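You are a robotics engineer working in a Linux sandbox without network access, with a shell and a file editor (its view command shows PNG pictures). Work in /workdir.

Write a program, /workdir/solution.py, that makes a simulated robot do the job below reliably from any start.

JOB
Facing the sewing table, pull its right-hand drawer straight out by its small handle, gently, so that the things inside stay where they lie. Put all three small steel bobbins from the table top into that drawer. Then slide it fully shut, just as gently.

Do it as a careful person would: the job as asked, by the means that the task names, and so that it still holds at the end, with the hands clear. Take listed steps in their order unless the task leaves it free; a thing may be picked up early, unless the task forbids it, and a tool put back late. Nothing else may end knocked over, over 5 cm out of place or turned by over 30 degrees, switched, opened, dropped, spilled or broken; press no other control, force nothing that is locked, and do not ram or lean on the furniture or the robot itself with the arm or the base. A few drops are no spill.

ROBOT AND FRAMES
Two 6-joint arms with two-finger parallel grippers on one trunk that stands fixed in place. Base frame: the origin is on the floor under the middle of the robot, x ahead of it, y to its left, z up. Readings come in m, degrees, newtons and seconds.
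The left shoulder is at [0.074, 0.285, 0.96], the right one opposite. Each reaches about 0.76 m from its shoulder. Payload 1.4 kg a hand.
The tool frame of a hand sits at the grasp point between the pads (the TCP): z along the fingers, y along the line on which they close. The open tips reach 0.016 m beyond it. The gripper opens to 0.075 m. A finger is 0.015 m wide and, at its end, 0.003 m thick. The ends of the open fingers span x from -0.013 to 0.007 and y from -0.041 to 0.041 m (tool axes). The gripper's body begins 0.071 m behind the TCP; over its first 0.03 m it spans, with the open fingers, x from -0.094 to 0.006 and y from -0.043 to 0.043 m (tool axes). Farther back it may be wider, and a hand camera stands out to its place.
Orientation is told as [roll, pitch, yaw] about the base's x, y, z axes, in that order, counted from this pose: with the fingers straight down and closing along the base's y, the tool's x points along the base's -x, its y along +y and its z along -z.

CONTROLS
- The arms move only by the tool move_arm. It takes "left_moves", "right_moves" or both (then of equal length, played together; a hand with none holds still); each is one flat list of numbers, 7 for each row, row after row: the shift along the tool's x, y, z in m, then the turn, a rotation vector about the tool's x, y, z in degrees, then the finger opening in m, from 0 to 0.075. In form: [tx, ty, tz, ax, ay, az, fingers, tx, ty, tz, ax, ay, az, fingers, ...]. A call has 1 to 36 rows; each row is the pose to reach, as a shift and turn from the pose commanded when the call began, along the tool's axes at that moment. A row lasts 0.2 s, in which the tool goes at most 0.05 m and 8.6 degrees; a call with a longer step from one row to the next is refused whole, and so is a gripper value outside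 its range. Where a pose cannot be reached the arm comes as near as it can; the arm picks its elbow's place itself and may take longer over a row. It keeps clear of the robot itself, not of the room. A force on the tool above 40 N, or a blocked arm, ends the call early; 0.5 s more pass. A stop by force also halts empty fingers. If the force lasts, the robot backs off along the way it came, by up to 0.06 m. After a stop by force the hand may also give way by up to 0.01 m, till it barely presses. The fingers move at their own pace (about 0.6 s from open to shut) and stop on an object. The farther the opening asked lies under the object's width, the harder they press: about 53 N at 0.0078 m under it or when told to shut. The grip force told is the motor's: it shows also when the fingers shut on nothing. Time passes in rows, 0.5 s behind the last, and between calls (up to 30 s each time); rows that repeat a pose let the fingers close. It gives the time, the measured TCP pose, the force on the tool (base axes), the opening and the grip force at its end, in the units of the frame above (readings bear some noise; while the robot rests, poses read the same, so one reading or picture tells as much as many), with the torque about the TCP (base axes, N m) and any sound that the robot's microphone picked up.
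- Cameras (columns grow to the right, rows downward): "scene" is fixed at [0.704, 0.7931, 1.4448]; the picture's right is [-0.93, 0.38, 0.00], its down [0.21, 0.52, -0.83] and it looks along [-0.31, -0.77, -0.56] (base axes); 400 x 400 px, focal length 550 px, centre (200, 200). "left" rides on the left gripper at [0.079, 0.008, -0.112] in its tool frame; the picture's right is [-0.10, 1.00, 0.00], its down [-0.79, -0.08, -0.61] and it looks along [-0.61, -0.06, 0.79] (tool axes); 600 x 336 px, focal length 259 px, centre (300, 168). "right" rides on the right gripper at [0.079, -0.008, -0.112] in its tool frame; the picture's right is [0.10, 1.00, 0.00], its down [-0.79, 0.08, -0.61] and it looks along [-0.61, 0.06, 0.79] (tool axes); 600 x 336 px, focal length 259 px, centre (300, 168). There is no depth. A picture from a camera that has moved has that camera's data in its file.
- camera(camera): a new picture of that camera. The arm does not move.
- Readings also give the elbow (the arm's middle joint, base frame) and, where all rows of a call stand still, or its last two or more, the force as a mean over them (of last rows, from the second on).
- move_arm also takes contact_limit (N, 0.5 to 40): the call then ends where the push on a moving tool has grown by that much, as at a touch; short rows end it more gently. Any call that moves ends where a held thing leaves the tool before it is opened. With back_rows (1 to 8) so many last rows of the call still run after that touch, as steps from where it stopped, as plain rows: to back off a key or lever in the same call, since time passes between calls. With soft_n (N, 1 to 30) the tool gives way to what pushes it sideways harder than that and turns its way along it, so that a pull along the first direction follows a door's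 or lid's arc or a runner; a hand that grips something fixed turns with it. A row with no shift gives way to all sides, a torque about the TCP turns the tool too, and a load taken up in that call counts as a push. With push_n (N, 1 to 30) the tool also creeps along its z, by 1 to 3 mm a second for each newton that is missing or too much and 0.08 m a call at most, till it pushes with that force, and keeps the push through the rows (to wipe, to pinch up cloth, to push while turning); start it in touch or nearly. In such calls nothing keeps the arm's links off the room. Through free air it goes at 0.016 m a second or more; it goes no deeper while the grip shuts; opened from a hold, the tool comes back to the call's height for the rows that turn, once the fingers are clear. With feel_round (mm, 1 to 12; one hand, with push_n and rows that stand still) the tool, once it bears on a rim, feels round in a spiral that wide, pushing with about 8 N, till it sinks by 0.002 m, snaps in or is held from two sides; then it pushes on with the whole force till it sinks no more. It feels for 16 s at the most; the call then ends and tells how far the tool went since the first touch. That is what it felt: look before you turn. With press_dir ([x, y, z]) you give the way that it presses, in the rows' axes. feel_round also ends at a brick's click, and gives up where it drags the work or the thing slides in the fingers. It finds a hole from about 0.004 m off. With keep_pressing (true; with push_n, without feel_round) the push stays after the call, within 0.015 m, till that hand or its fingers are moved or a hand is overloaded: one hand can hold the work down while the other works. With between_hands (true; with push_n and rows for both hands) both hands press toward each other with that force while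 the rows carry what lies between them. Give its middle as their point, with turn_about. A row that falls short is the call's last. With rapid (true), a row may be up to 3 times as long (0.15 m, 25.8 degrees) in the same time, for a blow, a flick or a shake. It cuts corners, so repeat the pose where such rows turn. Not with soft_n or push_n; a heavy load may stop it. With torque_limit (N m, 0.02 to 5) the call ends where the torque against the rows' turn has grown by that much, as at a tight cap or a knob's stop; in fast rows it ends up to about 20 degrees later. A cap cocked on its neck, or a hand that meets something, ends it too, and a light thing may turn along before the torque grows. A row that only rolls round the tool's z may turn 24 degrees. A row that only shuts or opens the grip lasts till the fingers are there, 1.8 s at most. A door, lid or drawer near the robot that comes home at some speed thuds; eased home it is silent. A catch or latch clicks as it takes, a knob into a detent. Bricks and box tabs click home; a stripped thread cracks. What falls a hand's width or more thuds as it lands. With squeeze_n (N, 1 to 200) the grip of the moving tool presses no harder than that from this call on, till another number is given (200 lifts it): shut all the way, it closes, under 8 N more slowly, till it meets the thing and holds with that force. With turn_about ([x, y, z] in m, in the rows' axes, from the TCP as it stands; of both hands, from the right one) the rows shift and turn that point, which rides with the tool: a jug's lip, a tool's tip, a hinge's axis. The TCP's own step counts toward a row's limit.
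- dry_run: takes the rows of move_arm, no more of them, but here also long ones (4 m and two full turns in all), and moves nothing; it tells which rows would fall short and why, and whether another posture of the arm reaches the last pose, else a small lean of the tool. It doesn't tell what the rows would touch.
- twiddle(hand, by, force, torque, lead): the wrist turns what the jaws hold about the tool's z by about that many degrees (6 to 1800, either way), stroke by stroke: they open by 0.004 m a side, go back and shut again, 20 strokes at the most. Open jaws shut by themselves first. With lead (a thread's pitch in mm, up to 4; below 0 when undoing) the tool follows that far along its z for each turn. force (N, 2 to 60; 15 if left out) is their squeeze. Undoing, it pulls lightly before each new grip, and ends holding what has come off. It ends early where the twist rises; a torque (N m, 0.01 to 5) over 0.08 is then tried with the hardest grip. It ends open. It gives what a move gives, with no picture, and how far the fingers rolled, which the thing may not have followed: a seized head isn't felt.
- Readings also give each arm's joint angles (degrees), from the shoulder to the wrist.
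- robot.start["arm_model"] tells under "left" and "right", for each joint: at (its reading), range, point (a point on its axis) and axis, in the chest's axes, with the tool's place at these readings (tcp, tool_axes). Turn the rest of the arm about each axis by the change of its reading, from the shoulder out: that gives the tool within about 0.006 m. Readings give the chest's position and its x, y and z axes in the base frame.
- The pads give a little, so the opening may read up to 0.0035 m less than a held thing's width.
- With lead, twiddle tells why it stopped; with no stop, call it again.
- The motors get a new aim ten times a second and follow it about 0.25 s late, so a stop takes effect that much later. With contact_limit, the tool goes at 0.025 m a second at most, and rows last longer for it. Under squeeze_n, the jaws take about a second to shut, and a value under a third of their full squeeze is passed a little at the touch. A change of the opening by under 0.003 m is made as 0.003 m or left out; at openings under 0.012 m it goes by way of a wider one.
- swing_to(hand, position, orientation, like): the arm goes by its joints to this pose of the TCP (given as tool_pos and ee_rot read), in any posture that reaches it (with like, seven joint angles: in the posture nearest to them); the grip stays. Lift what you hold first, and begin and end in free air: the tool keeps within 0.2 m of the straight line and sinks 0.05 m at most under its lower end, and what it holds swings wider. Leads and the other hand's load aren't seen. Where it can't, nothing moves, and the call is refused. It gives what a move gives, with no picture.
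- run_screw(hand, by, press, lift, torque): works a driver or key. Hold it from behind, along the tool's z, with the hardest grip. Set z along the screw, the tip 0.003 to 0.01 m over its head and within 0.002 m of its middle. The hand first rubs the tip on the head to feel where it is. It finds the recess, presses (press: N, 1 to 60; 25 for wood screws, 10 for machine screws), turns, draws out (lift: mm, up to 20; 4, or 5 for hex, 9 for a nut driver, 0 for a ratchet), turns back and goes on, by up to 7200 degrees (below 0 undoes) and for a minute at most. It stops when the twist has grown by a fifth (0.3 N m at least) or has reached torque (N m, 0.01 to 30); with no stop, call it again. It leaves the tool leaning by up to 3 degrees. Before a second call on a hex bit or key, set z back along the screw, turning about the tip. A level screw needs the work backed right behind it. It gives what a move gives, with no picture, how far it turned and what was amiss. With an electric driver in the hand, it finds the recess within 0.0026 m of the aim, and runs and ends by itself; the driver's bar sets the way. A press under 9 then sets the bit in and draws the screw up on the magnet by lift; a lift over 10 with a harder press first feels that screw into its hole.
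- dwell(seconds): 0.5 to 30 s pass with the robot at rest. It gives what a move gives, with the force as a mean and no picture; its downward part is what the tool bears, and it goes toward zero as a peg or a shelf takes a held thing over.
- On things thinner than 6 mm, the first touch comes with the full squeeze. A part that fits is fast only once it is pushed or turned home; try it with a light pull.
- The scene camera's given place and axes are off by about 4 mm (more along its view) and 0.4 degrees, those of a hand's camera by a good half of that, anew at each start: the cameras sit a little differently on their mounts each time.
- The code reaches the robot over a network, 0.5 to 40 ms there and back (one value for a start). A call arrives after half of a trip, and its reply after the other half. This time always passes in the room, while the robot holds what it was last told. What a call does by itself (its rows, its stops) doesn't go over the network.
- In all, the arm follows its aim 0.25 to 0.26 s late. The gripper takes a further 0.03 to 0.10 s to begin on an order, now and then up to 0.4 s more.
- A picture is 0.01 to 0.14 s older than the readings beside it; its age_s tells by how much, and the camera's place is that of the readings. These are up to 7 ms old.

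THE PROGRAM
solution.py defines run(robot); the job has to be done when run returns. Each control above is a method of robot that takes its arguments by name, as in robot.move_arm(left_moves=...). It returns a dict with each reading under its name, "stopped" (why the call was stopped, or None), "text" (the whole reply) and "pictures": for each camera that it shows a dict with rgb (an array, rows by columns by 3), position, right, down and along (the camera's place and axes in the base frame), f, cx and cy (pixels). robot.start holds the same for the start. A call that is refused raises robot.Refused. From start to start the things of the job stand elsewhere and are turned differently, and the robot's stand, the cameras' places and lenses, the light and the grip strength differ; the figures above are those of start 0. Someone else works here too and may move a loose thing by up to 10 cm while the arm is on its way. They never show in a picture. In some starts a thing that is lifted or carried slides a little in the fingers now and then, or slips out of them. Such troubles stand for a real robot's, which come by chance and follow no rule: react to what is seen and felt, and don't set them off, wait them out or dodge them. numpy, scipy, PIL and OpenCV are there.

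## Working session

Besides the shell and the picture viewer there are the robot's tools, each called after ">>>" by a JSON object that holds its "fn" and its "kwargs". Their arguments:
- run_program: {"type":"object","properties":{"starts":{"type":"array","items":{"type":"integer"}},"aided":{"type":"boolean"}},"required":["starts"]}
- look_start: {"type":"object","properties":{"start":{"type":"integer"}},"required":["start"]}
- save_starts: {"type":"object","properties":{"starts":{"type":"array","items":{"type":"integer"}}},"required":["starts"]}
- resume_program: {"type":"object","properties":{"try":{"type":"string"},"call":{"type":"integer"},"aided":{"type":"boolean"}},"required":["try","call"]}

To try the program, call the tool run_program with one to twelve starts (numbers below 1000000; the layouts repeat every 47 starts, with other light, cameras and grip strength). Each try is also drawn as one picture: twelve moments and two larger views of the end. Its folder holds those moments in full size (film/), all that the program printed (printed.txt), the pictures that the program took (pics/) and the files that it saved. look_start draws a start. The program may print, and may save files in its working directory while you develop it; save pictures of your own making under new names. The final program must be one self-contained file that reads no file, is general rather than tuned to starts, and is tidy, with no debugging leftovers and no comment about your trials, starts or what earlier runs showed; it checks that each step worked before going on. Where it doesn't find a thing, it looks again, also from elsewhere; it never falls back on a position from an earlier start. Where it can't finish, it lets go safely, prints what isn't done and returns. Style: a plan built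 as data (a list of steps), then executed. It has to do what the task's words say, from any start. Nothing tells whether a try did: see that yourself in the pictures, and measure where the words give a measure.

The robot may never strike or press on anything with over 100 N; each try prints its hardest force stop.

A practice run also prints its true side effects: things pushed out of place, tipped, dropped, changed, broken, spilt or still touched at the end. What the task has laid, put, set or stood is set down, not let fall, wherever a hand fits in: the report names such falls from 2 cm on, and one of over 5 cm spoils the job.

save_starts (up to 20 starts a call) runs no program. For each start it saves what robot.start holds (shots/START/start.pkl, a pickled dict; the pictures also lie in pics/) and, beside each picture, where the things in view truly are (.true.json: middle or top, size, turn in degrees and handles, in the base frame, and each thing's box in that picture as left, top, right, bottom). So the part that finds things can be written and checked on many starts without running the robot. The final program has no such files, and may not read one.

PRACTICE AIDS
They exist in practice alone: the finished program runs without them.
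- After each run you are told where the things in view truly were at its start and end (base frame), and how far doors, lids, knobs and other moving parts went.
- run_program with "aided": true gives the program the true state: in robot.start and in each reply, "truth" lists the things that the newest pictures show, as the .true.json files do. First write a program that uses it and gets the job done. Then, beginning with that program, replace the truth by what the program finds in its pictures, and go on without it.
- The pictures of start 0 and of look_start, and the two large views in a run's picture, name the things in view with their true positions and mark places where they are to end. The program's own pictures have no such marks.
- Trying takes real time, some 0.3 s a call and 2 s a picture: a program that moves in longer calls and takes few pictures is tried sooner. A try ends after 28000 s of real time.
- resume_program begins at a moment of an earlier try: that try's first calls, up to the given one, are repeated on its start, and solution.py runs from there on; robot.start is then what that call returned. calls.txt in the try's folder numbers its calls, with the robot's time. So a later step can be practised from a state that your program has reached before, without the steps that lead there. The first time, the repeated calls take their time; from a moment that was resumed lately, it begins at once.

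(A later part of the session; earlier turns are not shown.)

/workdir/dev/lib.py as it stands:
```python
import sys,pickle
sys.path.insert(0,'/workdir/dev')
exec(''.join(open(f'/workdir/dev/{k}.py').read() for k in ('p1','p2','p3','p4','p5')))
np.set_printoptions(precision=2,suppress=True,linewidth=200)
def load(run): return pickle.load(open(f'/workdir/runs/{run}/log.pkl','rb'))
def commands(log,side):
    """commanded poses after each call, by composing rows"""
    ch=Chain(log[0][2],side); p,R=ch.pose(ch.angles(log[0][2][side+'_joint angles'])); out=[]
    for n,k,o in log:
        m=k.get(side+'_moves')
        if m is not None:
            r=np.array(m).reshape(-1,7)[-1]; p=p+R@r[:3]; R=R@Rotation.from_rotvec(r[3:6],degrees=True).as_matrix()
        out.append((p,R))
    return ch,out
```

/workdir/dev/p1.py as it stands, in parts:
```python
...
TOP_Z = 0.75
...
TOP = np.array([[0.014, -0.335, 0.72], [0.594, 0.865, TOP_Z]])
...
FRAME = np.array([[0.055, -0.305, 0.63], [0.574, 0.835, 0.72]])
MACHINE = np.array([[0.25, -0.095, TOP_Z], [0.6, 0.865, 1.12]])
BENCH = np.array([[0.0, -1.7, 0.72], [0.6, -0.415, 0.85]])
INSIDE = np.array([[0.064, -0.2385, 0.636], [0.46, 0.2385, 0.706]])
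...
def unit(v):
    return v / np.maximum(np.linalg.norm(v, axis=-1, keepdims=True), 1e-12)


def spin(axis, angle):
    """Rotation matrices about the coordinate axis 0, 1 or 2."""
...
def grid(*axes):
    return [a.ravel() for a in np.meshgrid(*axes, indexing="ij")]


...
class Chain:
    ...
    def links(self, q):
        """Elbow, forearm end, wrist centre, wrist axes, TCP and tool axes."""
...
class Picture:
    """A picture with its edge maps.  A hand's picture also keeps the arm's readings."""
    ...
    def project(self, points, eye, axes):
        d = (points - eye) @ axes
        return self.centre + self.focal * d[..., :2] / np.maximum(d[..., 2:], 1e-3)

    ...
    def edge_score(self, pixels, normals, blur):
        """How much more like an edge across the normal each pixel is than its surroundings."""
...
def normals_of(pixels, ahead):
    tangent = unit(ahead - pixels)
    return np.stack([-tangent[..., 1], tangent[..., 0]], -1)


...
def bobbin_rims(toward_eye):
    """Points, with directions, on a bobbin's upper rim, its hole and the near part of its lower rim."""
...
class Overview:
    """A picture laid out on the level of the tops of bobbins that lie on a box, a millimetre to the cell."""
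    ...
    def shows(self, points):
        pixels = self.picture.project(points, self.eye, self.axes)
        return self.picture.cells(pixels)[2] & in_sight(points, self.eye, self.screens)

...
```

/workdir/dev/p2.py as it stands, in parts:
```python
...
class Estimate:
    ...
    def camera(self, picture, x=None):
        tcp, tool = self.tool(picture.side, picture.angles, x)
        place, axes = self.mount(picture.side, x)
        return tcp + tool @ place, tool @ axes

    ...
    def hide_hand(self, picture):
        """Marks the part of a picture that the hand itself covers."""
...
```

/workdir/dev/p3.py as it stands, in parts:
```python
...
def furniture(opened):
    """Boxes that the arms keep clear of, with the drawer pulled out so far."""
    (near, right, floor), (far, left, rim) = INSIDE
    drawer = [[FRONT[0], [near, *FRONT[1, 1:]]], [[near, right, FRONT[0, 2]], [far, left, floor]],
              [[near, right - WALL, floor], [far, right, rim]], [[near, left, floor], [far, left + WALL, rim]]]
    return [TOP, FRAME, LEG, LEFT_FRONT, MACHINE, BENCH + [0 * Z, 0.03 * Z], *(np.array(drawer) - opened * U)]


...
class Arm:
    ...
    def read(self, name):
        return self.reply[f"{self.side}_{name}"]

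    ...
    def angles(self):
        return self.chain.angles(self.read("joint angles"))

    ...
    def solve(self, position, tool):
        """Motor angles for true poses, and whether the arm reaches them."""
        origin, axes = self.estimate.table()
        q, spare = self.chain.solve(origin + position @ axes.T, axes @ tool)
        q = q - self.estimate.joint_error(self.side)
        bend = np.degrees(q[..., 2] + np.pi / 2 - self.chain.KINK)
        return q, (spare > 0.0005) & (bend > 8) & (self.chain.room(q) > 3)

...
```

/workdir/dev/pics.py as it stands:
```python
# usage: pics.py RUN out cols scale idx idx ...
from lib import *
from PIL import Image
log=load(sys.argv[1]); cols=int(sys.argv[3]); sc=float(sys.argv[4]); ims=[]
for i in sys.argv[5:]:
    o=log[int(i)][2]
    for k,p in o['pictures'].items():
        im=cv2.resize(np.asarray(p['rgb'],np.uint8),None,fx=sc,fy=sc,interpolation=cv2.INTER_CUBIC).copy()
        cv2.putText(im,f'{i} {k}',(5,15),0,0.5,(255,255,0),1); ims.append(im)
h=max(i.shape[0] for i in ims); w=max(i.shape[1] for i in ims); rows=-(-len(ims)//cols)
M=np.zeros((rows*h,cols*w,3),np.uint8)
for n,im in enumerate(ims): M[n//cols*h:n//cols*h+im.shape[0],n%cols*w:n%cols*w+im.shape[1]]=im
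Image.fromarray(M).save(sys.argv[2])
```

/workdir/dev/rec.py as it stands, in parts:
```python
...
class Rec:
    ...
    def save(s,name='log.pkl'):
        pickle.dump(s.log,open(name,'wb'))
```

```bash
cd /workdir && for s in 48 58; do echo == $s; cut -c1-130 runs/016_start$s/trace.txt | grep -B7 "arm was stopped" | cut -c1-125; done; echo == 48 drag; cut -c1-140 runs/016_start48/trace.txt | grep -v " table " | grep -B6 -A6 "bear \[-0" | head -30; echo == 81; cut -c1-140 runs/016_start81/trace.txt | grep -v " table " | sed -n '32,88p'
```

```text
== 48
#101 bear [1.7 0.  0. ] f [12.7  0.   0. ] at [ -5.9  -2.3 672.9] F [-15.9  -4.5   9.3] rot [-0.3  0.1  0.6]
#102 bear [1.7 0.  0. ] f [12.3  0.   0. ] at [ -4.5  -2.8 672.9] F [-16.9  -7.8   8.9] rot [-0.3  0.1  0.5]
#103 bear [1.7 0.  0. ] f [12.7  0.   0. ] at [ -2.2  -2.4 673.2] F [-11.   -2.4   5.9] rot [-0.3  0.1  0.5]
#104 bear [1.7 0.  0. ] f [11.9  0.   0. ] at [ -0.5  -2.4 672.9] F [-16.2  -5.1   9.3] rot [-0.3  0.1  0.5]
#105 bear [1.7 0.  0. ] f [12.  0.  0.] at [  2.   -2.2 672.8] F [-16.3  -5.7   9.2] rot [-0.4  0.1  0.5]
#106 bear [1.7 0.  0. ] f [11.  0.  0.] at [  3.6  -2.2 673.5] F [-17.2  -5.8   8.7] rot [-0.3 -0.   0.5]
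#107 bear [1.7 0.  0. ] f [11.2  0.   0. ] at [  4.   -2.3 672.9] F [-21.5  -8.1  10.7] rot [-0.4  0.1  0.4]
While trying to slide the drawer shut: the left arm was stopped (stopped in row 8 (left hand): the force on the tool passed i
== 58
#100 bear [25.  0.  0.] f [14.3  0.   0. ] at [-188.7  -22.   672.3] F [-15.   -1.7  -0.9] rot [ 0.  -0.3  0.2]
#101 bear [62.5  0.   0. ] f [14.2  0.   0. ] at [-127.6  -21.9  671.6] F [-14.6 -14.    5.5] rot [-0.3  0.   0.5]
#102 bear [114.3   0.    0. ] f [14.5  0.   0. ] at [-13.7 -22.1 670.3] F [-14.9 -15.6   8. ] rot [-0.5  0.5  0.4]
#103 bear [5. 0. 0.] f [14.7  0.   0. ] at [ -8.3 -21.6 670.7] F [-15.2 -14.6   9.5] rot [-0.4  0.3  0.3]
#104 bear [5. 0. 0.] f [14.5  0.   0. ] at [ -2.8 -21.6 671. ] F [-14.9 -14.8   9.1] rot [-0.3  0.3  0.4]
#105 bear [5. 0. 0.] f [14.3  0.   0. ] at [  2.3 -22.  670.2] F [-14.9 -15.8  10.3] rot [-0.5  0.4  0.2]
#106 bear [5. 0. 0.] f [14.3  0.   0. ] at [  7.5 -21.7 670.3] F [-16.8 -17.5  10.8] rot [-0.3  0.3  0.1]
While trying to slide the drawer shut: the right arm was stopped (stopped in row 12 (right hand): the force on the tool passe
== 48 drag
#58  bobbin 0.75 [ 266. -182.] [ 267.4 -184.3]
#59 slide right [ 254.1 -197.8  796.8] err [0.1 3.1 5.8] F [-6.  -7.6  1.6] w 41.4 
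#60  bobbin 0.77 [ 267.4 -184.3] [ 267.9 -184.4]
#61 grip 0 0.0 [ 255.3 -195.2  804. ] dip 33
#62 slide right [ 262.8 -191.6  783.3] err [0.8 0.3 2.1] F [-6.8 -7.4  2.7] w 0.0 
#63 slide right [ 262.8 -191.6  783.3] err [-0.2  1.5  1.1] F [-5.2 -6.3  1.5] w 0.0 
#64 bear [-0. -0. -6.] f [-0.  -0.  -1.5] at [ 261.6 -189.3  775.7] F [-5.1 -5.8  1.9] rot [-0.2  0.2  0.2]
#65 bear [-56.6 -56.6   0. ] f [-0.  -0.  -1.5] at [ 206.5 -245.2  775.2] F [ 4.6  4.3 -1.6] rot [ 0.7 -0.4 -0.1]
#67 slide right [ 188.2 -259.4  819.7] err [-1.9 -0.1 -4.5] F [ 4.9  4.8 -3. ] w 0.0 
#68 grip 0.042 0.0422 [ 186.8 -260.1  814.2] dip 34
#69  top [ 208. -238.] in [ -67.7 -142.5] [-106.7 -194.5] cu None
#70 slide right [ 190.  -256.   825.7] err [0.6 1.5 1.2] F [-4.  -6.3 -0.1] w 42.2 
#71  bobbin 0.64 [ 208. -238.] [ 210.4 -239.1]
== 81
#44  bobbin 0.72 [ 276. -176.] [ 277.5 -178.5]
#45 slide right [ 267.2 -188.8  789.2] err [0.1 2.5 7.5] F [-6.5 -6.2  0.3] w 41.9 
#46  bobbin 0.68 [ 277.5 -178.5] [ 277.8 -179.1]
#47 slide right [ 272.7 -184.2  768.5] err [ 2.3  4.2 11.7] F [-9.9 -8.9  2.2] w 41.9 
#48 slide right [ 272.7 -184.2  768.5] err [ 3.1  5.6 10.4] F [-5.8 -4.4  2. ] w 41.9 
#49 grip 0 0.0 [ 275.1 -179.4  777.3] dip 50
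While trying to put bobbin 2 of 3 in: the bobbin is not in the fingers.
#51 grip 0.042 0.0416 [ 274.9 -177.6  780.3] dip 50
#52 slide right [ 255.5 -197.3  855.4] err [-0.4  0.9 -2.2] F [ 5.5  6.7 -0.2] w 41.6 
#53  top [ 277. -179.] [ 319. -112.] in [ -68.6 -118.5] cu None
#54 slide right [ 257.7 -198.3  825. ] err [1.4 2.2 3.5] F [-6.1 -5.2 -0.1] w 41.6 
#55  bobbin 0.81 [ 277. -179.] [ 277.3 -179.8]
#56 slide right [ 267.  -190.1  789.2] err [1.8 5.1 5.7] F [-11.3 -10.9   0.9] w 41.6 
#57  bobbin 0.81 [ 277.3 -179.8] [ 277.7 -179.7]
#58 slide right [ 272.6 -184.8  768.5] err [3.4 4.7 9.6] F [-10.4 -10.    3. ] w 41.4 
#59 slide right [ 272.6 -184.8  768.5] err [2.  3.6 7.5] F [0.6 1.1 1.9] w 41.4 
#60 grip 0 0.0206 [ 274.2 -181.5  775.3] dip 50
#61 slide right [ 274.2 -181.5  801.3] err [ 0.5  0.5 -0.9] F [ 6.5  6.6 -3.6] w 20.6 
#62 slide right [  40.  -120.   801.3] err [-1.2  0.  -1. ] F [ 2.8  4.9 -1. ] w 20.6 
#63 slide right [-78.1 -62.1 691.5] err [1.3 2.9 5.6] F [-0.1 -5.7  2.2] w 20.6 
#64 slide right [-78.1 -62.1 666.5] err [-0.7  4.4  5.6] F [-0.5 -5.   2.6] w 20.6 
#65 grip 0.032600000000000004 0.0326 [-78.6 -57.7 672.1] dip 54
#66 slide right [-78.1 -62.1 716.5] err [ 1.4 -1.  -1.8] F [ 0.8  3.1 -2.6] w 32.6 
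#67 slide right [-78.1 -62.1 796.5] err [0.  1.1 0.7] F [ 0.3 -2.  -2.6] w 74.7 
#68  top [ 319. -112.] in [ -68.6 -118.5] [-78.2 -55.6] cu None
#69 slide right [ 295.4 -141.   829.4] err [0.4 2.5 5.1] F [-6.8 -7.3  1.4] w 41.8 
#70  bobbin 0.79 [ 319. -112.] [ 318.1 -111.4]
#71 slide right [ 307.1 -127.8  795.8] err [4.9 0.5 7.7] F [-1.5 -1.6  1.5] w 41.8 
#72  bobbin 0.58 [ 318.1 -111.4] [ 318.7 -111.5]
#73 grip 0 0.0 [ 309.9 -126.6  801.2] dip 33
#74 slide right [ 315.  -120.6  782.4] err [1.7 2.3 6.9] F [-7.2 -7.2  2.2] w 0.0 
#75 slide right [ 315.  -120.6  782.4] err [-0.6  0.1 -0.1] F [-0.3  0.1  1.5] w 0.0 
#76 bear [-0. -0. -6.] f [-0.  -0.  -1.5] at [ 313.3 -120.3  774.8] F [-2.3 -1.4  0.9] rot [-0.3  0.7  0. ]
#77 bear [-56.6 -56.6   0. ] f [-0.  -0.  -1.5] at [ 248.9 -181.   759.4] F [ 4.8  6.1 -2.8] rot [-1.7  2.1  0.1]
#79 slide right [ 231.3 -197.   802.5] err [ 0.5  0.  -0.3] F [ 3.7  3.5 -2.4] w 0.0 
#80 grip 0.042 0.0422 [ 229.7 -196.7  801. ] dip 37
#81  top [ 315. -114.] in [ -68.6 -118.5] [-78.2 -55.6] cu None
#82 slide right [ 294.5 -144.4  830.3] err [1.2 1.9 5.3] F [-5.1 -5.   1.2] w 42.2 
#83  bobbin 0.75 [ 315. -114.] [ 318.6 -113.9]
#84 slide right [ 307.  -128.8  796.8] err [2.6 1.  5.7] F [-9.5 -9.8  2. ] w 42.2 
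#85  bobbin 0.62 [ 318.6 -113.9] [ 320.8 -113. ]
#86 grip 0 0.0 [ 307.7 -126.7  803.1] dip 33
#87 slide right [ 314.3 -119.   783.3] err [2.6 0.8 6.4] F [-3.4 -5.5  1.4] w 0.0 
#88 slide right [ 314.3 -119.   783.3] err [-1.4  0.3  0.9] F [ 0.1 -0.5  0.4] w 0.0 
#89 bear [-0. -0. -6.] f [-0.  -0.  -1.5] at [ 313.1 -119.3  777.7] F [-5.8 -6.9  4.4] rot [-0.4  0.4 -0. ]
#90 bear [-56.6 -56.6   0. ] f [-0.  -0.  -1.5] at [ 249.7 -181.2  762. ] F [ 4.6  3.5 -1.5] rot [-1.9  1.8 -0.1]
#92 slide right [ 236.6 -201.9  804.2] err [-1.8  2.2 -0.1] F [ 3.7  4.7 -1.9] w 0.0 
#93 grip 0.042 0.0424 [ 233.9 -200.8  803.3] dip 37
#94  top in [ -68.6 -118.5] [-78.2 -55.6] cu None
#95 slide right [  89.7 -291.2  951.6] err [0.7 0.8 1.9] F [4.4 5.4 0.3] w 75.0 
#96  top [ 321. -108.] in [ -68.6 -118.5] cu [ 285.8 -244.3]
#97 slide right [ 207.3 -248.9  890.8] err [0.7 2.8 3.9] F [3.2 4.4 1.5] w 75.0 
#98  top [ 320. -109.] in [ -68.6 -118.5] cu [ 285.8 -244.3]
#99 slide right [  81.5 -136.8  910.9] err [1.4 1.1 3.6] F [-3.7 -7.  -1.1] w 75.0 
#100  top [ 320. -103.] in [ -68.6 -118.5] cu [ 285.8 -244.3]
#101 slide right [ 245.3 -324.2  931.1] err [0.4 1.5 0.1] F [10.5  7.3  1.1] w 75.0 
#102  top [ 320. -110.] in [ -68.6 -118.5] cu [ 285.8 -244.3]
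```

```bash
cd /workdir/dev && cat > t_lag.py <<'E'
from lib import *
import glob,os
import matplotlib
rows=[]
for run in sorted(glob.glob('/workdir/runs/016_*'))+sorted(glob.glob('/workdir/runs/011_*')):
    log=load(os.path.basename(run)); tr=open(run+'/trace.txt').read()
    free={int(l.split()[0][1:]) for l in tr.split('\n') if ' slide right' in l and l[0]=='#'}
    ch,cmd=commands(log,'right'); last=None
    for i,(n,k,o) in enumerate(log[:200]):
        if n!='move_arm' or 'right_moves' not in k: continue
        if o['stopped']: break
        q=ch.angles(o['right_joint angles']); qc=ch.solve(*cmd[i])[0]
        if last is not None and i in free:
            e,end,w,_,tcp,_=ch.links(q); r=lambda p:np.hypot(*(p-ch.base)[:2])
            rows.append([int(run.split('start')[1]),i,*np.degrees(qc-q),*np.degrees(q-last),r(w),r(w)-r(e),tcp[2]])
        last=q
R=np.array(rows); np.save('/tmp/lag.npy',R); print(R.shape)
for j in range(6):
    out=[]
    for lo,hi in ((0.2,.35),(.35,.45),(.45,.52),(.52,.7)):
        m=(R[:,14]>lo)&(R[:,14]<=hi)&(R[:,16]>.785)
        s=[]
        for sg in (1,-1):
            x=R[m&(sg*R[:,8+j]>1.0),2+j]; s.append('%5.2f±%.2f'%(np.median(x),x.std()) if len(x)>2 else '    -     ')
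        out.append(' '.join(s))
    print(j+1,' | '.join(out))
for r in R[(R[:,0]==81)&(R[:,1]>42)&(R[:,1]<62)]: print(r[1],r[2:8],r[8:14],r[14:])
E
sed -i '/import matplotlib/d' t_lag.py; python t_lag.py; python pics.py 016_start81 /tmp/m.png 2 1.0 46 70 72 81 85 94
```

```text
(402, 17)
1     -      -0.25±0.12 |  0.28±0.12 -0.24±0.08 |  0.23±0.11 -0.26±0.06 |  0.21±0.07 -0.25±0.11
2     -      -0.54±0.22 |  0.57±0.25 -0.82±0.16 |  0.70±0.29 -1.02±0.17 |  0.84±0.65 -1.07±0.30
3  0.19±0.39     -      |  0.17±0.23 -0.27±0.36 |  0.28±0.40 -0.41±0.33 |  0.19±0.61 -0.53±1.23
4  0.24±0.22     -      |  0.29±0.27 -0.38±0.30 |  0.28±0.30 -0.30±0.38 |  0.41±0.92 -0.30±0.42
5  0.28±0.10     -      |  0.26±0.11 -0.39±0.15 |  0.30±0.17 -0.22±0.17 |  0.25±0.14 -0.36±0.15
6  0.30±0.23 -0.27±0.09 |  0.40±0.14 -0.34±0.12 |  0.32±0.13 -0.16±0.16 |  0.36±0.13 -0.33±0.18
43.0 [-0.3  -1.08  0.17 -0.62  0.06 -0.11] [-33.4  -3.2   5.  -33.6  -0.5 -11.5] [0.54 0.3  0.84]
45.0 [-0.22  0.96 -0.83 -0.37  0.33  0.21] [-0.7  5.8 -4.8 -2.6  0.6  0.3] [0.56 0.3  0.82]
47.0 [-0.34  1.67 -1.81  0.95  0.19  0.1 ] [ 0.   3.9 -3.2 -1.8 -0.5  0.1] [0.57 0.3  0.8 ]
48.0 [-0.24  1.04 -0.13  0.74  0.39  0.12] [-0.1  1.  -1.8  1.   0.5 -0.1] [0.57 0.3  0.8 ]
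52.0 [-0.21 -1.09  0.23  0.74  0.36  0.19] [  0.  -14.7  11.9   2.8   0.1   0. ] [0.54 0.3  0.87]
54.0 [-0.25  0.75 -0.76  0.14  0.05  0.03] [ 0.   3.  -0.5 -2.1 -0.5  0. ] [0.54 0.3  0.85]
56.0 [-0.23  0.48  0.14 -0.23  0.2   0.05] [-0.1  7.2 -5.9 -1.4  0.6 -0.4] [0.56 0.3  0.81]
58.0 [-0.21  1.17 -0.6   0.39 -0.11  0.34] [ 0.   4.1 -3.9 -0.8 -0.4  0.2] [0.57 0.3  0.8 ]
59.0 [-0.11  1.17  0.22  1.    0.09  0.14] [-0.1  0.   0.3  0.1  0.5  0.2] [0.57 0.3  0.8 ]
61.0 [-0.13 -1.14 -0.48  0.4   0.1   0.12] [ 0.  -1.8 -2.2  4.   0.   0. ] [0.57 0.3  0.82]
```

View /tmp/m.png

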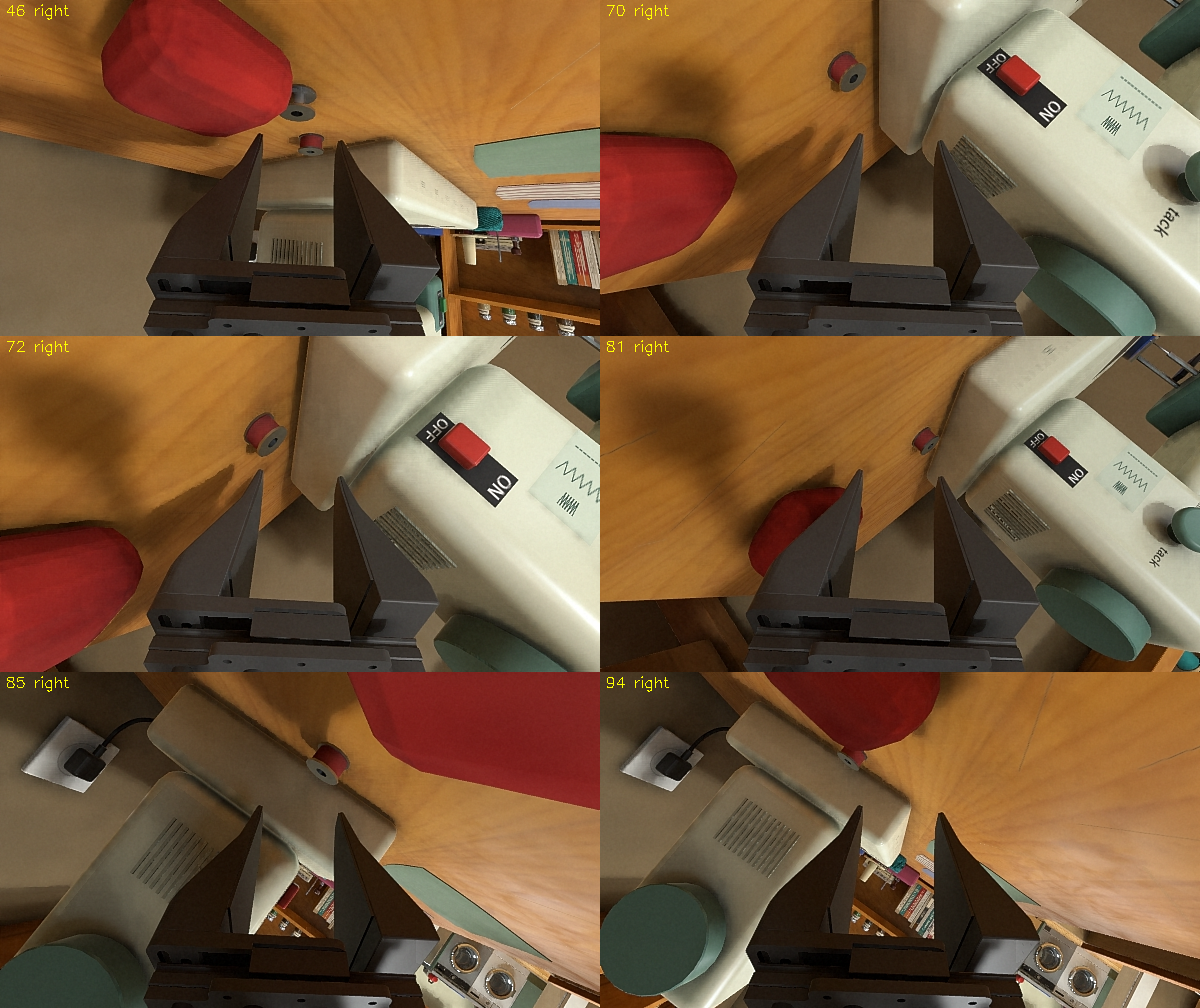

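```bash
cd /workdir/dev && cat >> lib.py <<'E'
import types,glob,os
def states(run): return pickle.load(open(f'/workdir/runs/{run}/states.pkl','rb'))
def to_table(log):
    H=[np.array(t['handles'][0]) for t in log[0][2]['truth'] if t['name']=='sewing table right drawer'][0]
    return lambda p: (np.array(p)-H*[1,1,0])@spin(2,-np.pi/4)
def last_move(log,i):
    while log[i][0]=='camera': i-=1
    return log[i][2]
def restore(job,s):
    e=job.estimate; e.mean,e.cov=s['mean'].copy(),s['cov'].copy()
    job.on_top,job.stowed,job.cushion=copy.deepcopy((s['top'],s['stowed'],s['cushion'])); job.table_found=True
def picture_at(job,log,s):
    o=last_move(log,s['i']); side=s['side']
    p=Picture(log[s['i']][2]['pictures'][side],side,job.arms[side].chain.angles(o[side+'_joint angles']),o[side+'_grip_width'])
    job.estimate.hide_hand(p); return p
E
cat > mkdata.py <<'E'
from lib import *
D=[]
for run in sys.argv[1:]:
    run=os.path.basename(run); log=load(run); T=to_table(log); job=Job(types.SimpleNamespace(start=log[0][2])); n=0
    for s in states(run):
        if s['side']!='right': continue
        n+=1
        if n>45: break
        restore(job,s); p=picture_at(job,log,s); eye,axes=job.estimate.camera(p); tr=log[s['i']][2]['truth']
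        D.append(dict(run=run,i=s['i'],data=log[s['i']][2]['pictures']['right'],hidden=np.packbits(p.hidden),eye=eye,axes=axes,opened=job.opened,
            bobbins=[T(t['middle']) for t in tr if t['name']=='bobbin'],cushion=[T(t['middle']) for t in tr if t['name']=='pin cushion']))
pickle.dump(D,open('/workdir/dev/det.pkl','wb')); print(len(D))
E
python mkdata.py ../runs/016_*; python - <<'E'
from lib import *
D=pickle.load(open('det.pkl','rb'))
for d in D[:6]: print(d['run'],d['i'],d['eye'],[b.round(3).tolist() for b in d['bobbins']],d['cushion'])
log=load('016_start48'); print([t for t in log[0][2]['truth'] if t['name'] in('pin cushion','bobbin')][-2:])
log=load('016_start81')
for t in log[70][2]['truth']:
    if 'machine' in t['name']: print(t['name'],to_table(log)(t.get('middle',t.get('top'))).round(3),t.get('size'),t.get('turn'))
E
```

```text
Traceback (most recent call last):
  File "/workdir/dev/mkdata.py", line 11, in <module>
    bobbins=[T(t['middle']) for t in tr if t['name']=='bobbin'],cushion=[T(t['middle']) for t in tr if t['name']=='pin cushion']))
               ~^^^^^^^^^^
KeyError: 'middle'
Traceback (most recent call last):
  File "<stdin>", line 2, in <module>
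FileNotFoundError: [Errno 2] No such file or directory: 'det.pkl'
```

```bash
cd /workdir/dev && python - <<'E'
from lib import *
log=load('016_start81')
for t in log[70][2]['truth']:
    if 'machine' in t['name'] or t['name'] in('bobbin','pin cushion'): print({k:v for k,v in t.items() if k not in('boxes','box')})
E
```

```text
{'name': 'bobbin', 'centre': [0.564, 0.021, 0.645], 'size': [0.022, 0.022, 0.014], 'yaw': 27.0, 'tilt': 0, 'foot_top_z': [0.638, 0.652]}
{'name': 'bobbin', 'centre': [0.791, -0.297, 0.757], 'size': [0.022, 0.022, 0.014], 'yaw': 93.0, 'tilt': 0, 'foot_top_z': [0.75, 0.764]}
{'name': 'bobbin', 'centre': [0.506, -0.033, 0.644], 'size': [0.022, 0.022, 0.014], 'yaw': 37.0, 'tilt': 0, 'foot_top_z': [0.637, 0.651]}
{'name': 'sewing machine power switch', 'centre': [0.817, -0.23, 0.844], 'handles': [[0.815, -0.228, 0.844]], 'moves': 'slides', 'axis': [0.0, 0.0, 1.0], 'now': -0.0, 'shut_open': [0.0, 0.012]}
{'name': 'pin cushion', 'centre': [0.676, -0.369, 0.77], 'corners': [[0.642, -0.391, 0.77], [0.699, -0.403, 0.77], [0.711, -0.346, 0.77], [0.654, -0.334, 0.77]], 'top_z': 0.79}
{'name': 'sewing machine hand wheel', 'centre': [0.831, -0.314, 0.98], 'handles': [[0.827, -0.318, 0.98]], 'moves': 'turns', 'axis': [-0.71, -0.71, 0.0], 'pivot': [0.834, -0.311, 0.98], 'now': -0.0, 'shut_open': [0.0, 360.0]}
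{'name': 'sewing machine stitch dial', 'centre': [0.829, -0.207, 0.96], 'handles': [[0.827, -0.205, 0.96]], 'moves': 'turns', 'axis': [0.71, -0.71, 0.0], 'pivot': [0.838, -0.216, 0.96], 'now': 0.0, 'shut_open': [0.0, 180.0]}
{'name': 'sewing machine', 'centre': [0.99, -0.149, 0.922], 'size': [0.43, 0.21, 0.345], 'yaw': -135.0, 'tilt': 0, 'foot_top_z': [0.75, 1.095]}
{'name': 'sewing machine winder switch', 'centre': [0.88, -0.229, 1.045], 'handles': [[0.88, -0.229, 1.047]], 'moves': 'slides', 'axis': [0.71, -0.71, 0.0], 'now': 0.0, 'shut_open': [0.0, 0.012]}
{'name': 'sewing machine plug', 'centre': [1.123, -0.388, 0.88], 'size': [0.032, 0.036, 0.043], 'yaw': -135.0, 'tilt': 90, 'foot_top_z': [0.862, 0.898]}
{'name': 'sewing machine needle bar', 'centre': [1.068, -0.057, 0.876], 'moves': 'slides', 'axis': [0.0, 0.0, -1.0], 'now': 0.0002, 'shut_open': [0.0, 0.012]}
{'name': 'sewing machine run switch', 'centre': [1.038, -0.027, 0.944], 'handles': [[1.037, -0.025, 0.944]], 'moves': 'slides', 'axis': [0.0, 0.0, 1.0], 'now': -0.0, 'shut_open': [0.0, 0.012]}
```

```bash
cd /workdir/dev && sed -i "s/t\['middle'\]/t['centre']/g" mkdata.py && python mkdata.py ../runs/016_* && python - <<'E'
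s=open('p1.py').read()
s=s.replace("MACHINE = np.array([[0.25, -0.095, TOP_Z], [0.6, 0.865, 1.12]])","MACHINE = np.array([[0.25, -0.08, TOP_Z], [0.6, 0.865, 1.11]])\nWHEEL = np.array([[0.31, -0.1, 0.93], [0.415, -0.08, 1.03]])")
open('p1.py','w').write(s)
s=open('p3.py').read()
s=s.replace("LEFT_FRONT, MACHINE, BENCH +","LEFT_FRONT, MACHINE, WHEEL, BENCH +")
open('p3.py','w').write(s)
E
cat > t_det.py <<'E'
from lib import *
D=pickle.load(open('det.pkl','rb'))
def views(d):
    p=Picture(d['data']); p.hidden=np.unpackbits(d['hidden']).reshape(336,600)>0
    scr=[MACHINE]+[c+np.array([[-0.031,-0.031,-0.024],[0.031,0.031,0.016]]) for c in d['cushion']]
    top=Overview(p,d['eye'],d['axes'],np.array([TOP[0],[0.5,0.2,TOP_Z]]),scr)
    floor=np.array([INSIDE[0]-d['opened']*U,[0.1,INSIDE[1,1],INSIDE[0,2]]])
    return p,top,Overview(p,d['eye'],d['axes'],floor,furniture(d['opened']))
if __name__=='__main__':
  miss=[];false=[];hit=[]
  for k,d in enumerate(D):
    if d['opened']<.2 or d['eye'][2]<.77: continue
    p,top,dr=views(d)
    for name,o,bs in (('top',top,[b for b in d['bobbins'] if b[2]>.7]),('dr',dr,[b for b in d['bobbins'] if b[2]<.7])):
        f=o.bobbins(0.5); sc=o.sc; used=set()
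        for b in bs:
            el=np.degrees(np.arcsin(unit(d['eye']-b)[2])); dist=np.linalg.norm(d['eye']-b)
            j=[j for j,x in enumerate(f) if np.hypot(*(x-b)[:2])<.014]; used|=set(j)
            if o.shows(b+0.016*np.array([U,V,-U,-V,Z/2])).all(): hit.append((max(sc[j],default=0),el,dist,name=='top',k,*b[:2]))
        false+=[(sc[j],name=='top',k,*x[:2],d['eye'][2]) for j,x in enumerate(f) if j not in used]
  hit=np.array(hit);false=np.array(false)
  print(len(hit),'visible; low ones: score,elev,dist,top,k'); print(hit[hit[:,0]<1.1][np.argsort(hit[hit[:,0]<1.1][:,0])][:45]); print('false'); print(false[np.argsort(-false[:,0])][:20])
E
python t_det.py
```

```text
117
131 visible; low ones: score,elev,dist,top,k
[[  0.    28.86   0.16   1.     2.     0.23  -0.26]
 [  0.    11.28   0.26   1.    95.     0.32  -0.11]
 [  0.63  11.     0.26   1.   103.     0.32  -0.11]
 [  0.63  10.93   0.26   1.   111.     0.32  -0.11]
 [  0.66  11.3    0.26   1.   107.     0.32  -0.11]
 [  0.67  10.99   0.26   1.   115.     0.32  -0.11]
 [  0.71  11.26   0.26   1.    99.     0.32  -0.11]
 [  0.75  19.84   0.15   1.    67.     0.15  -0.11]
 [  0.9   66.89   0.26   0.     6.    -0.11  -0.2 ]
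 [  0.95  20.96   0.17   1.    86.     0.32  -0.11]
 [  0.96  48.16   0.52   0.   108.    -0.06  -0.04]
 [  0.98  14.59   0.16   1.   114.     0.32  -0.11]
 [  0.99  14.03   0.16   1.   110.     0.32  -0.11]
 [  0.99  48.08   0.52   0.    96.    -0.06  -0.04]
 [  1.01  48.14   0.52   0.   104.    -0.06  -0.04]
 [  1.01  48.1    0.52   0.   112.    -0.06  -0.04]
 [  1.01  14.75   0.16   1.   102.     0.32  -0.11]
 [  1.01  47.78   0.52   0.    88.    -0.06  -0.04]
 [  1.01  13.78   0.16   1.    98.     0.32  -0.11]
 [  1.03  14.46   0.16   1.   106.     0.32  -0.11]
 [  1.03  47.95   0.52   0.   100.    -0.06  -0.04]
 [  1.03  22.79   0.34   1.    65.     0.15  -0.11]
 [  1.04  13.99   0.16   1.    94.     0.32  -0.11]
 [  1.06  23.55   0.26   1.    79.     0.32  -0.11]
 [  1.07  22.31   0.26   1.    76.     0.32  -0.11]
 [  1.08  16.34   0.26   1.    84.     0.32  -0.11]
 [  1.08  21.13   0.18   1.     9.     0.21  -0.24]]
false
[[ 1.36  0.   29.   -0.08 -0.04  0.87]
 [ 1.1   1.   60.    0.14 -0.13  0.92]
 [ 1.08  1.    2.    0.16 -0.23  0.83]
 [ 1.08  1.    5.    0.15 -0.22  0.83]
 [ 1.04  1.   64.    0.14 -0.13  0.89]
 [ 1.02  1.   61.    0.13 -0.14  0.89]
 [ 1.01  1.   15.    0.06 -0.33  0.88]
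 [ 1.    1.   13.    0.14  0.19  1.03]
 [ 0.98  1.   14.    0.1  -0.33  0.93]
 [ 0.98  1.   59.    0.06  0.18  0.99]
 [ 0.97  1.   13.    0.11  0.19  1.03]
 [ 0.97  1.   89.    0.16  0.18  0.96]
 [ 0.97  1.   59.    0.08  0.18  0.99]
 [ 0.97  1.   77.    0.16  0.11  0.83]
 [ 0.95  1.   78.    0.15  0.15  0.88]
 [ 0.95  1.   78.    0.19  0.15  0.88]
 [ 0.93  1.   89.    0.19  0.18  0.96]
 [ 0.92  1.   89.    0.02  0.16  0.96]
 [ 0.91  1.   76.    0.16  0.13  0.86]
 [ 0.9   1.   78.    0.12  0.15  0.88]]
```

```bash
cd /workdir/dev && cat > t_feat.py <<'E'
from t_det import *
def rimscore(o,c):
    p=o.picture; rims=bobbin_rims(o.eye-c); du,dv=grid(*[np.arange(-6,6.1,1)*1e-3]*2); sh=np.column_stack([du,dv,0*du])
    px=p.project(c+sh[:,None]+rims[:,:3],o.eye,o.axes); n=normals_of(px[84],p.project(c+rims[:,:3]+.002*rims[:,3:],o.eye,o.axes))
    e=p.edge_score(px,n,1); k=e.mean(1).argmax(); e=e[k]
    return c+sh[k],[e[:30].mean(),e[30:40].mean(),e[40:].mean(),np.sort(e[:30].reshape(6,5).mean(1))[:3].mean()]
X=[]
for k,d in enumerate(D):
    if d['opened']<.2 or d['eye'][2]<.77: continue
    p,top,dr=views(d)
    for name,o,bs in (('top',top,[b for b in d['bobbins'] if b[2]>.7]),('dr',dr,[b for b in d['bobbins'] if b[2]<.7])):
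        f=o.bobbins(0.3); sc=o.sc
        for c,s in zip(f,sc):
            c2,r=rimscore(o,c); e=[np.hypot(*(c-b)[:2]) for b in bs]; e2=min([np.hypot(*(c2-b)[:2]) for b in bs],default=1)
            X.append([e2<.012,s,*r,np.degrees(np.arcsin(unit(d['eye']-c)[2])),np.linalg.norm(d['eye']-c),k,min(e,default=1)*1e3,e2*1e3,name=='top'])
X=np.array(X); np.save('/tmp/X.npy',X); t=X[:,0]>0
print(t.sum(),(~t).sum()); print('err',np.percentile(X[t,9],[50,90,100]),np.percentile(X[t,10],[50,90,100]))
for j,n in enumerate(['colour','rim','hole','low','weak'],1): print(n,np.percentile(X[t,j],[0,5,25,50]),np.percentile(X[~t,j],[50,95,99,100]))
s=X[:,1]+3*X[:,2]+1.5*X[:,3]+X[:,4]
print(np.column_stack([s,X])[t][np.argsort(s[t])[:10]]); print(np.column_stack([s,X])[~t][np.argsort(-s[~t])[:10]])
E
python t_feat.py
```

```text
163 898
err [ 4.95 11.08 16.55] [ 4.7  8.9 11.4]
colour [0.3  0.59 1.08 1.36] [0.43 0.76 0.98 1.36]
rim [0.16 0.28 0.43 0.52] [0.11 0.31 0.37 0.61]
hole [-0.02  0.13  0.3   0.49] [0.07 0.41 0.51 0.72]
low [-0.11  0.    0.6   0.68] [-0.01  0.29  0.5   0.72]
weak [-0.03  0.06  0.23  0.39] [-0.02  0.2   0.3   0.48]
[[  0.9    1.     0.3    0.16   0.09   0.     0.    53.97   0.48 104.    16.55   8.75   0.  ]
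 [  1.57   1.     0.47   0.29   0.15   0.     0.05  54.05   0.48 100.    13.98   6.24   0.  ]
 [  1.58   1.     0.41   0.27   0.09   0.22  -0.03  26.35   0.25   1.    13.09   7.92   1.  ]
 [  1.83   1.     0.67   0.17   0.27   0.24  -0.02  17.57   0.15  31.    10.55   4.78   1.  ]
 [  1.85   1.     0.56   0.38   0.11   0.     0.09  50.22   0.25   3.    15.45   9.65   0.  ]
 [  1.86   1.     0.6    0.34   0.13   0.05   0.09  54.4    0.47 112.    11.77   6.25   0.  ]
 [  1.89   1.     0.59   0.32   0.22   0.     0.04  54.22   0.48  96.    12.05   4.9    0.  ]
 [  1.93   1.     0.6    0.34   0.18   0.05   0.05  54.31   0.48 108.    12.08   5.86   0.  ]
 [  1.98   1.     0.45   0.31  -0.02   0.62   0.2   11.68   0.25  95.    10.51  11.08   1.  ]
 [  2.01   1.     0.5    0.38   0.18   0.09   0.1   65.31   0.31  20.    11.11   5.92   0.  ]]
[[  4.7    0.     1.36   0.52   0.72   0.72   0.48  59.21   0.26  29.    15.4   15.4    0.  ]
 [  2.91   0.     0.69   0.37   0.44   0.46   0.31  12.74   0.51   1.   335.34 341.07   1.  ]
 [  2.89   0.     0.86   0.32   0.37   0.51   0.23  13.23   0.44  76.   270.35 272.51   1.  ]
 [  2.85   0.     0.63   0.36   0.42   0.5    0.23  13.56   0.46  28.   298.89 303.16   1.  ]
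 [  2.82   0.     0.61   0.36   0.47   0.41   0.27  12.97   0.5   10.   385.79 392.31   1.  ]
 [  2.78   0.     0.62   0.35   0.44   0.44   0.3   12.69   0.51   1.   342.36 347.49   1.  ]
 [  2.78   0.     1.02   0.61  -0.04  -0.01   0.47  31.22   0.17  66.    12.04  13.63   1.  ]
 [  2.77   0.     0.83   0.3    0.37   0.49   0.24  13.88   0.43  79.   270.55 272.98   1.  ]
 [  2.69   0.     0.83   0.28   0.32   0.54   0.24  13.21   0.44  76.   310.61 315.2    1.  ]
 [  2.66   0.     0.82   0.35   0.45   0.12   0.27  10.24   0.41  77.   259.33 262.     1.  ]]
```

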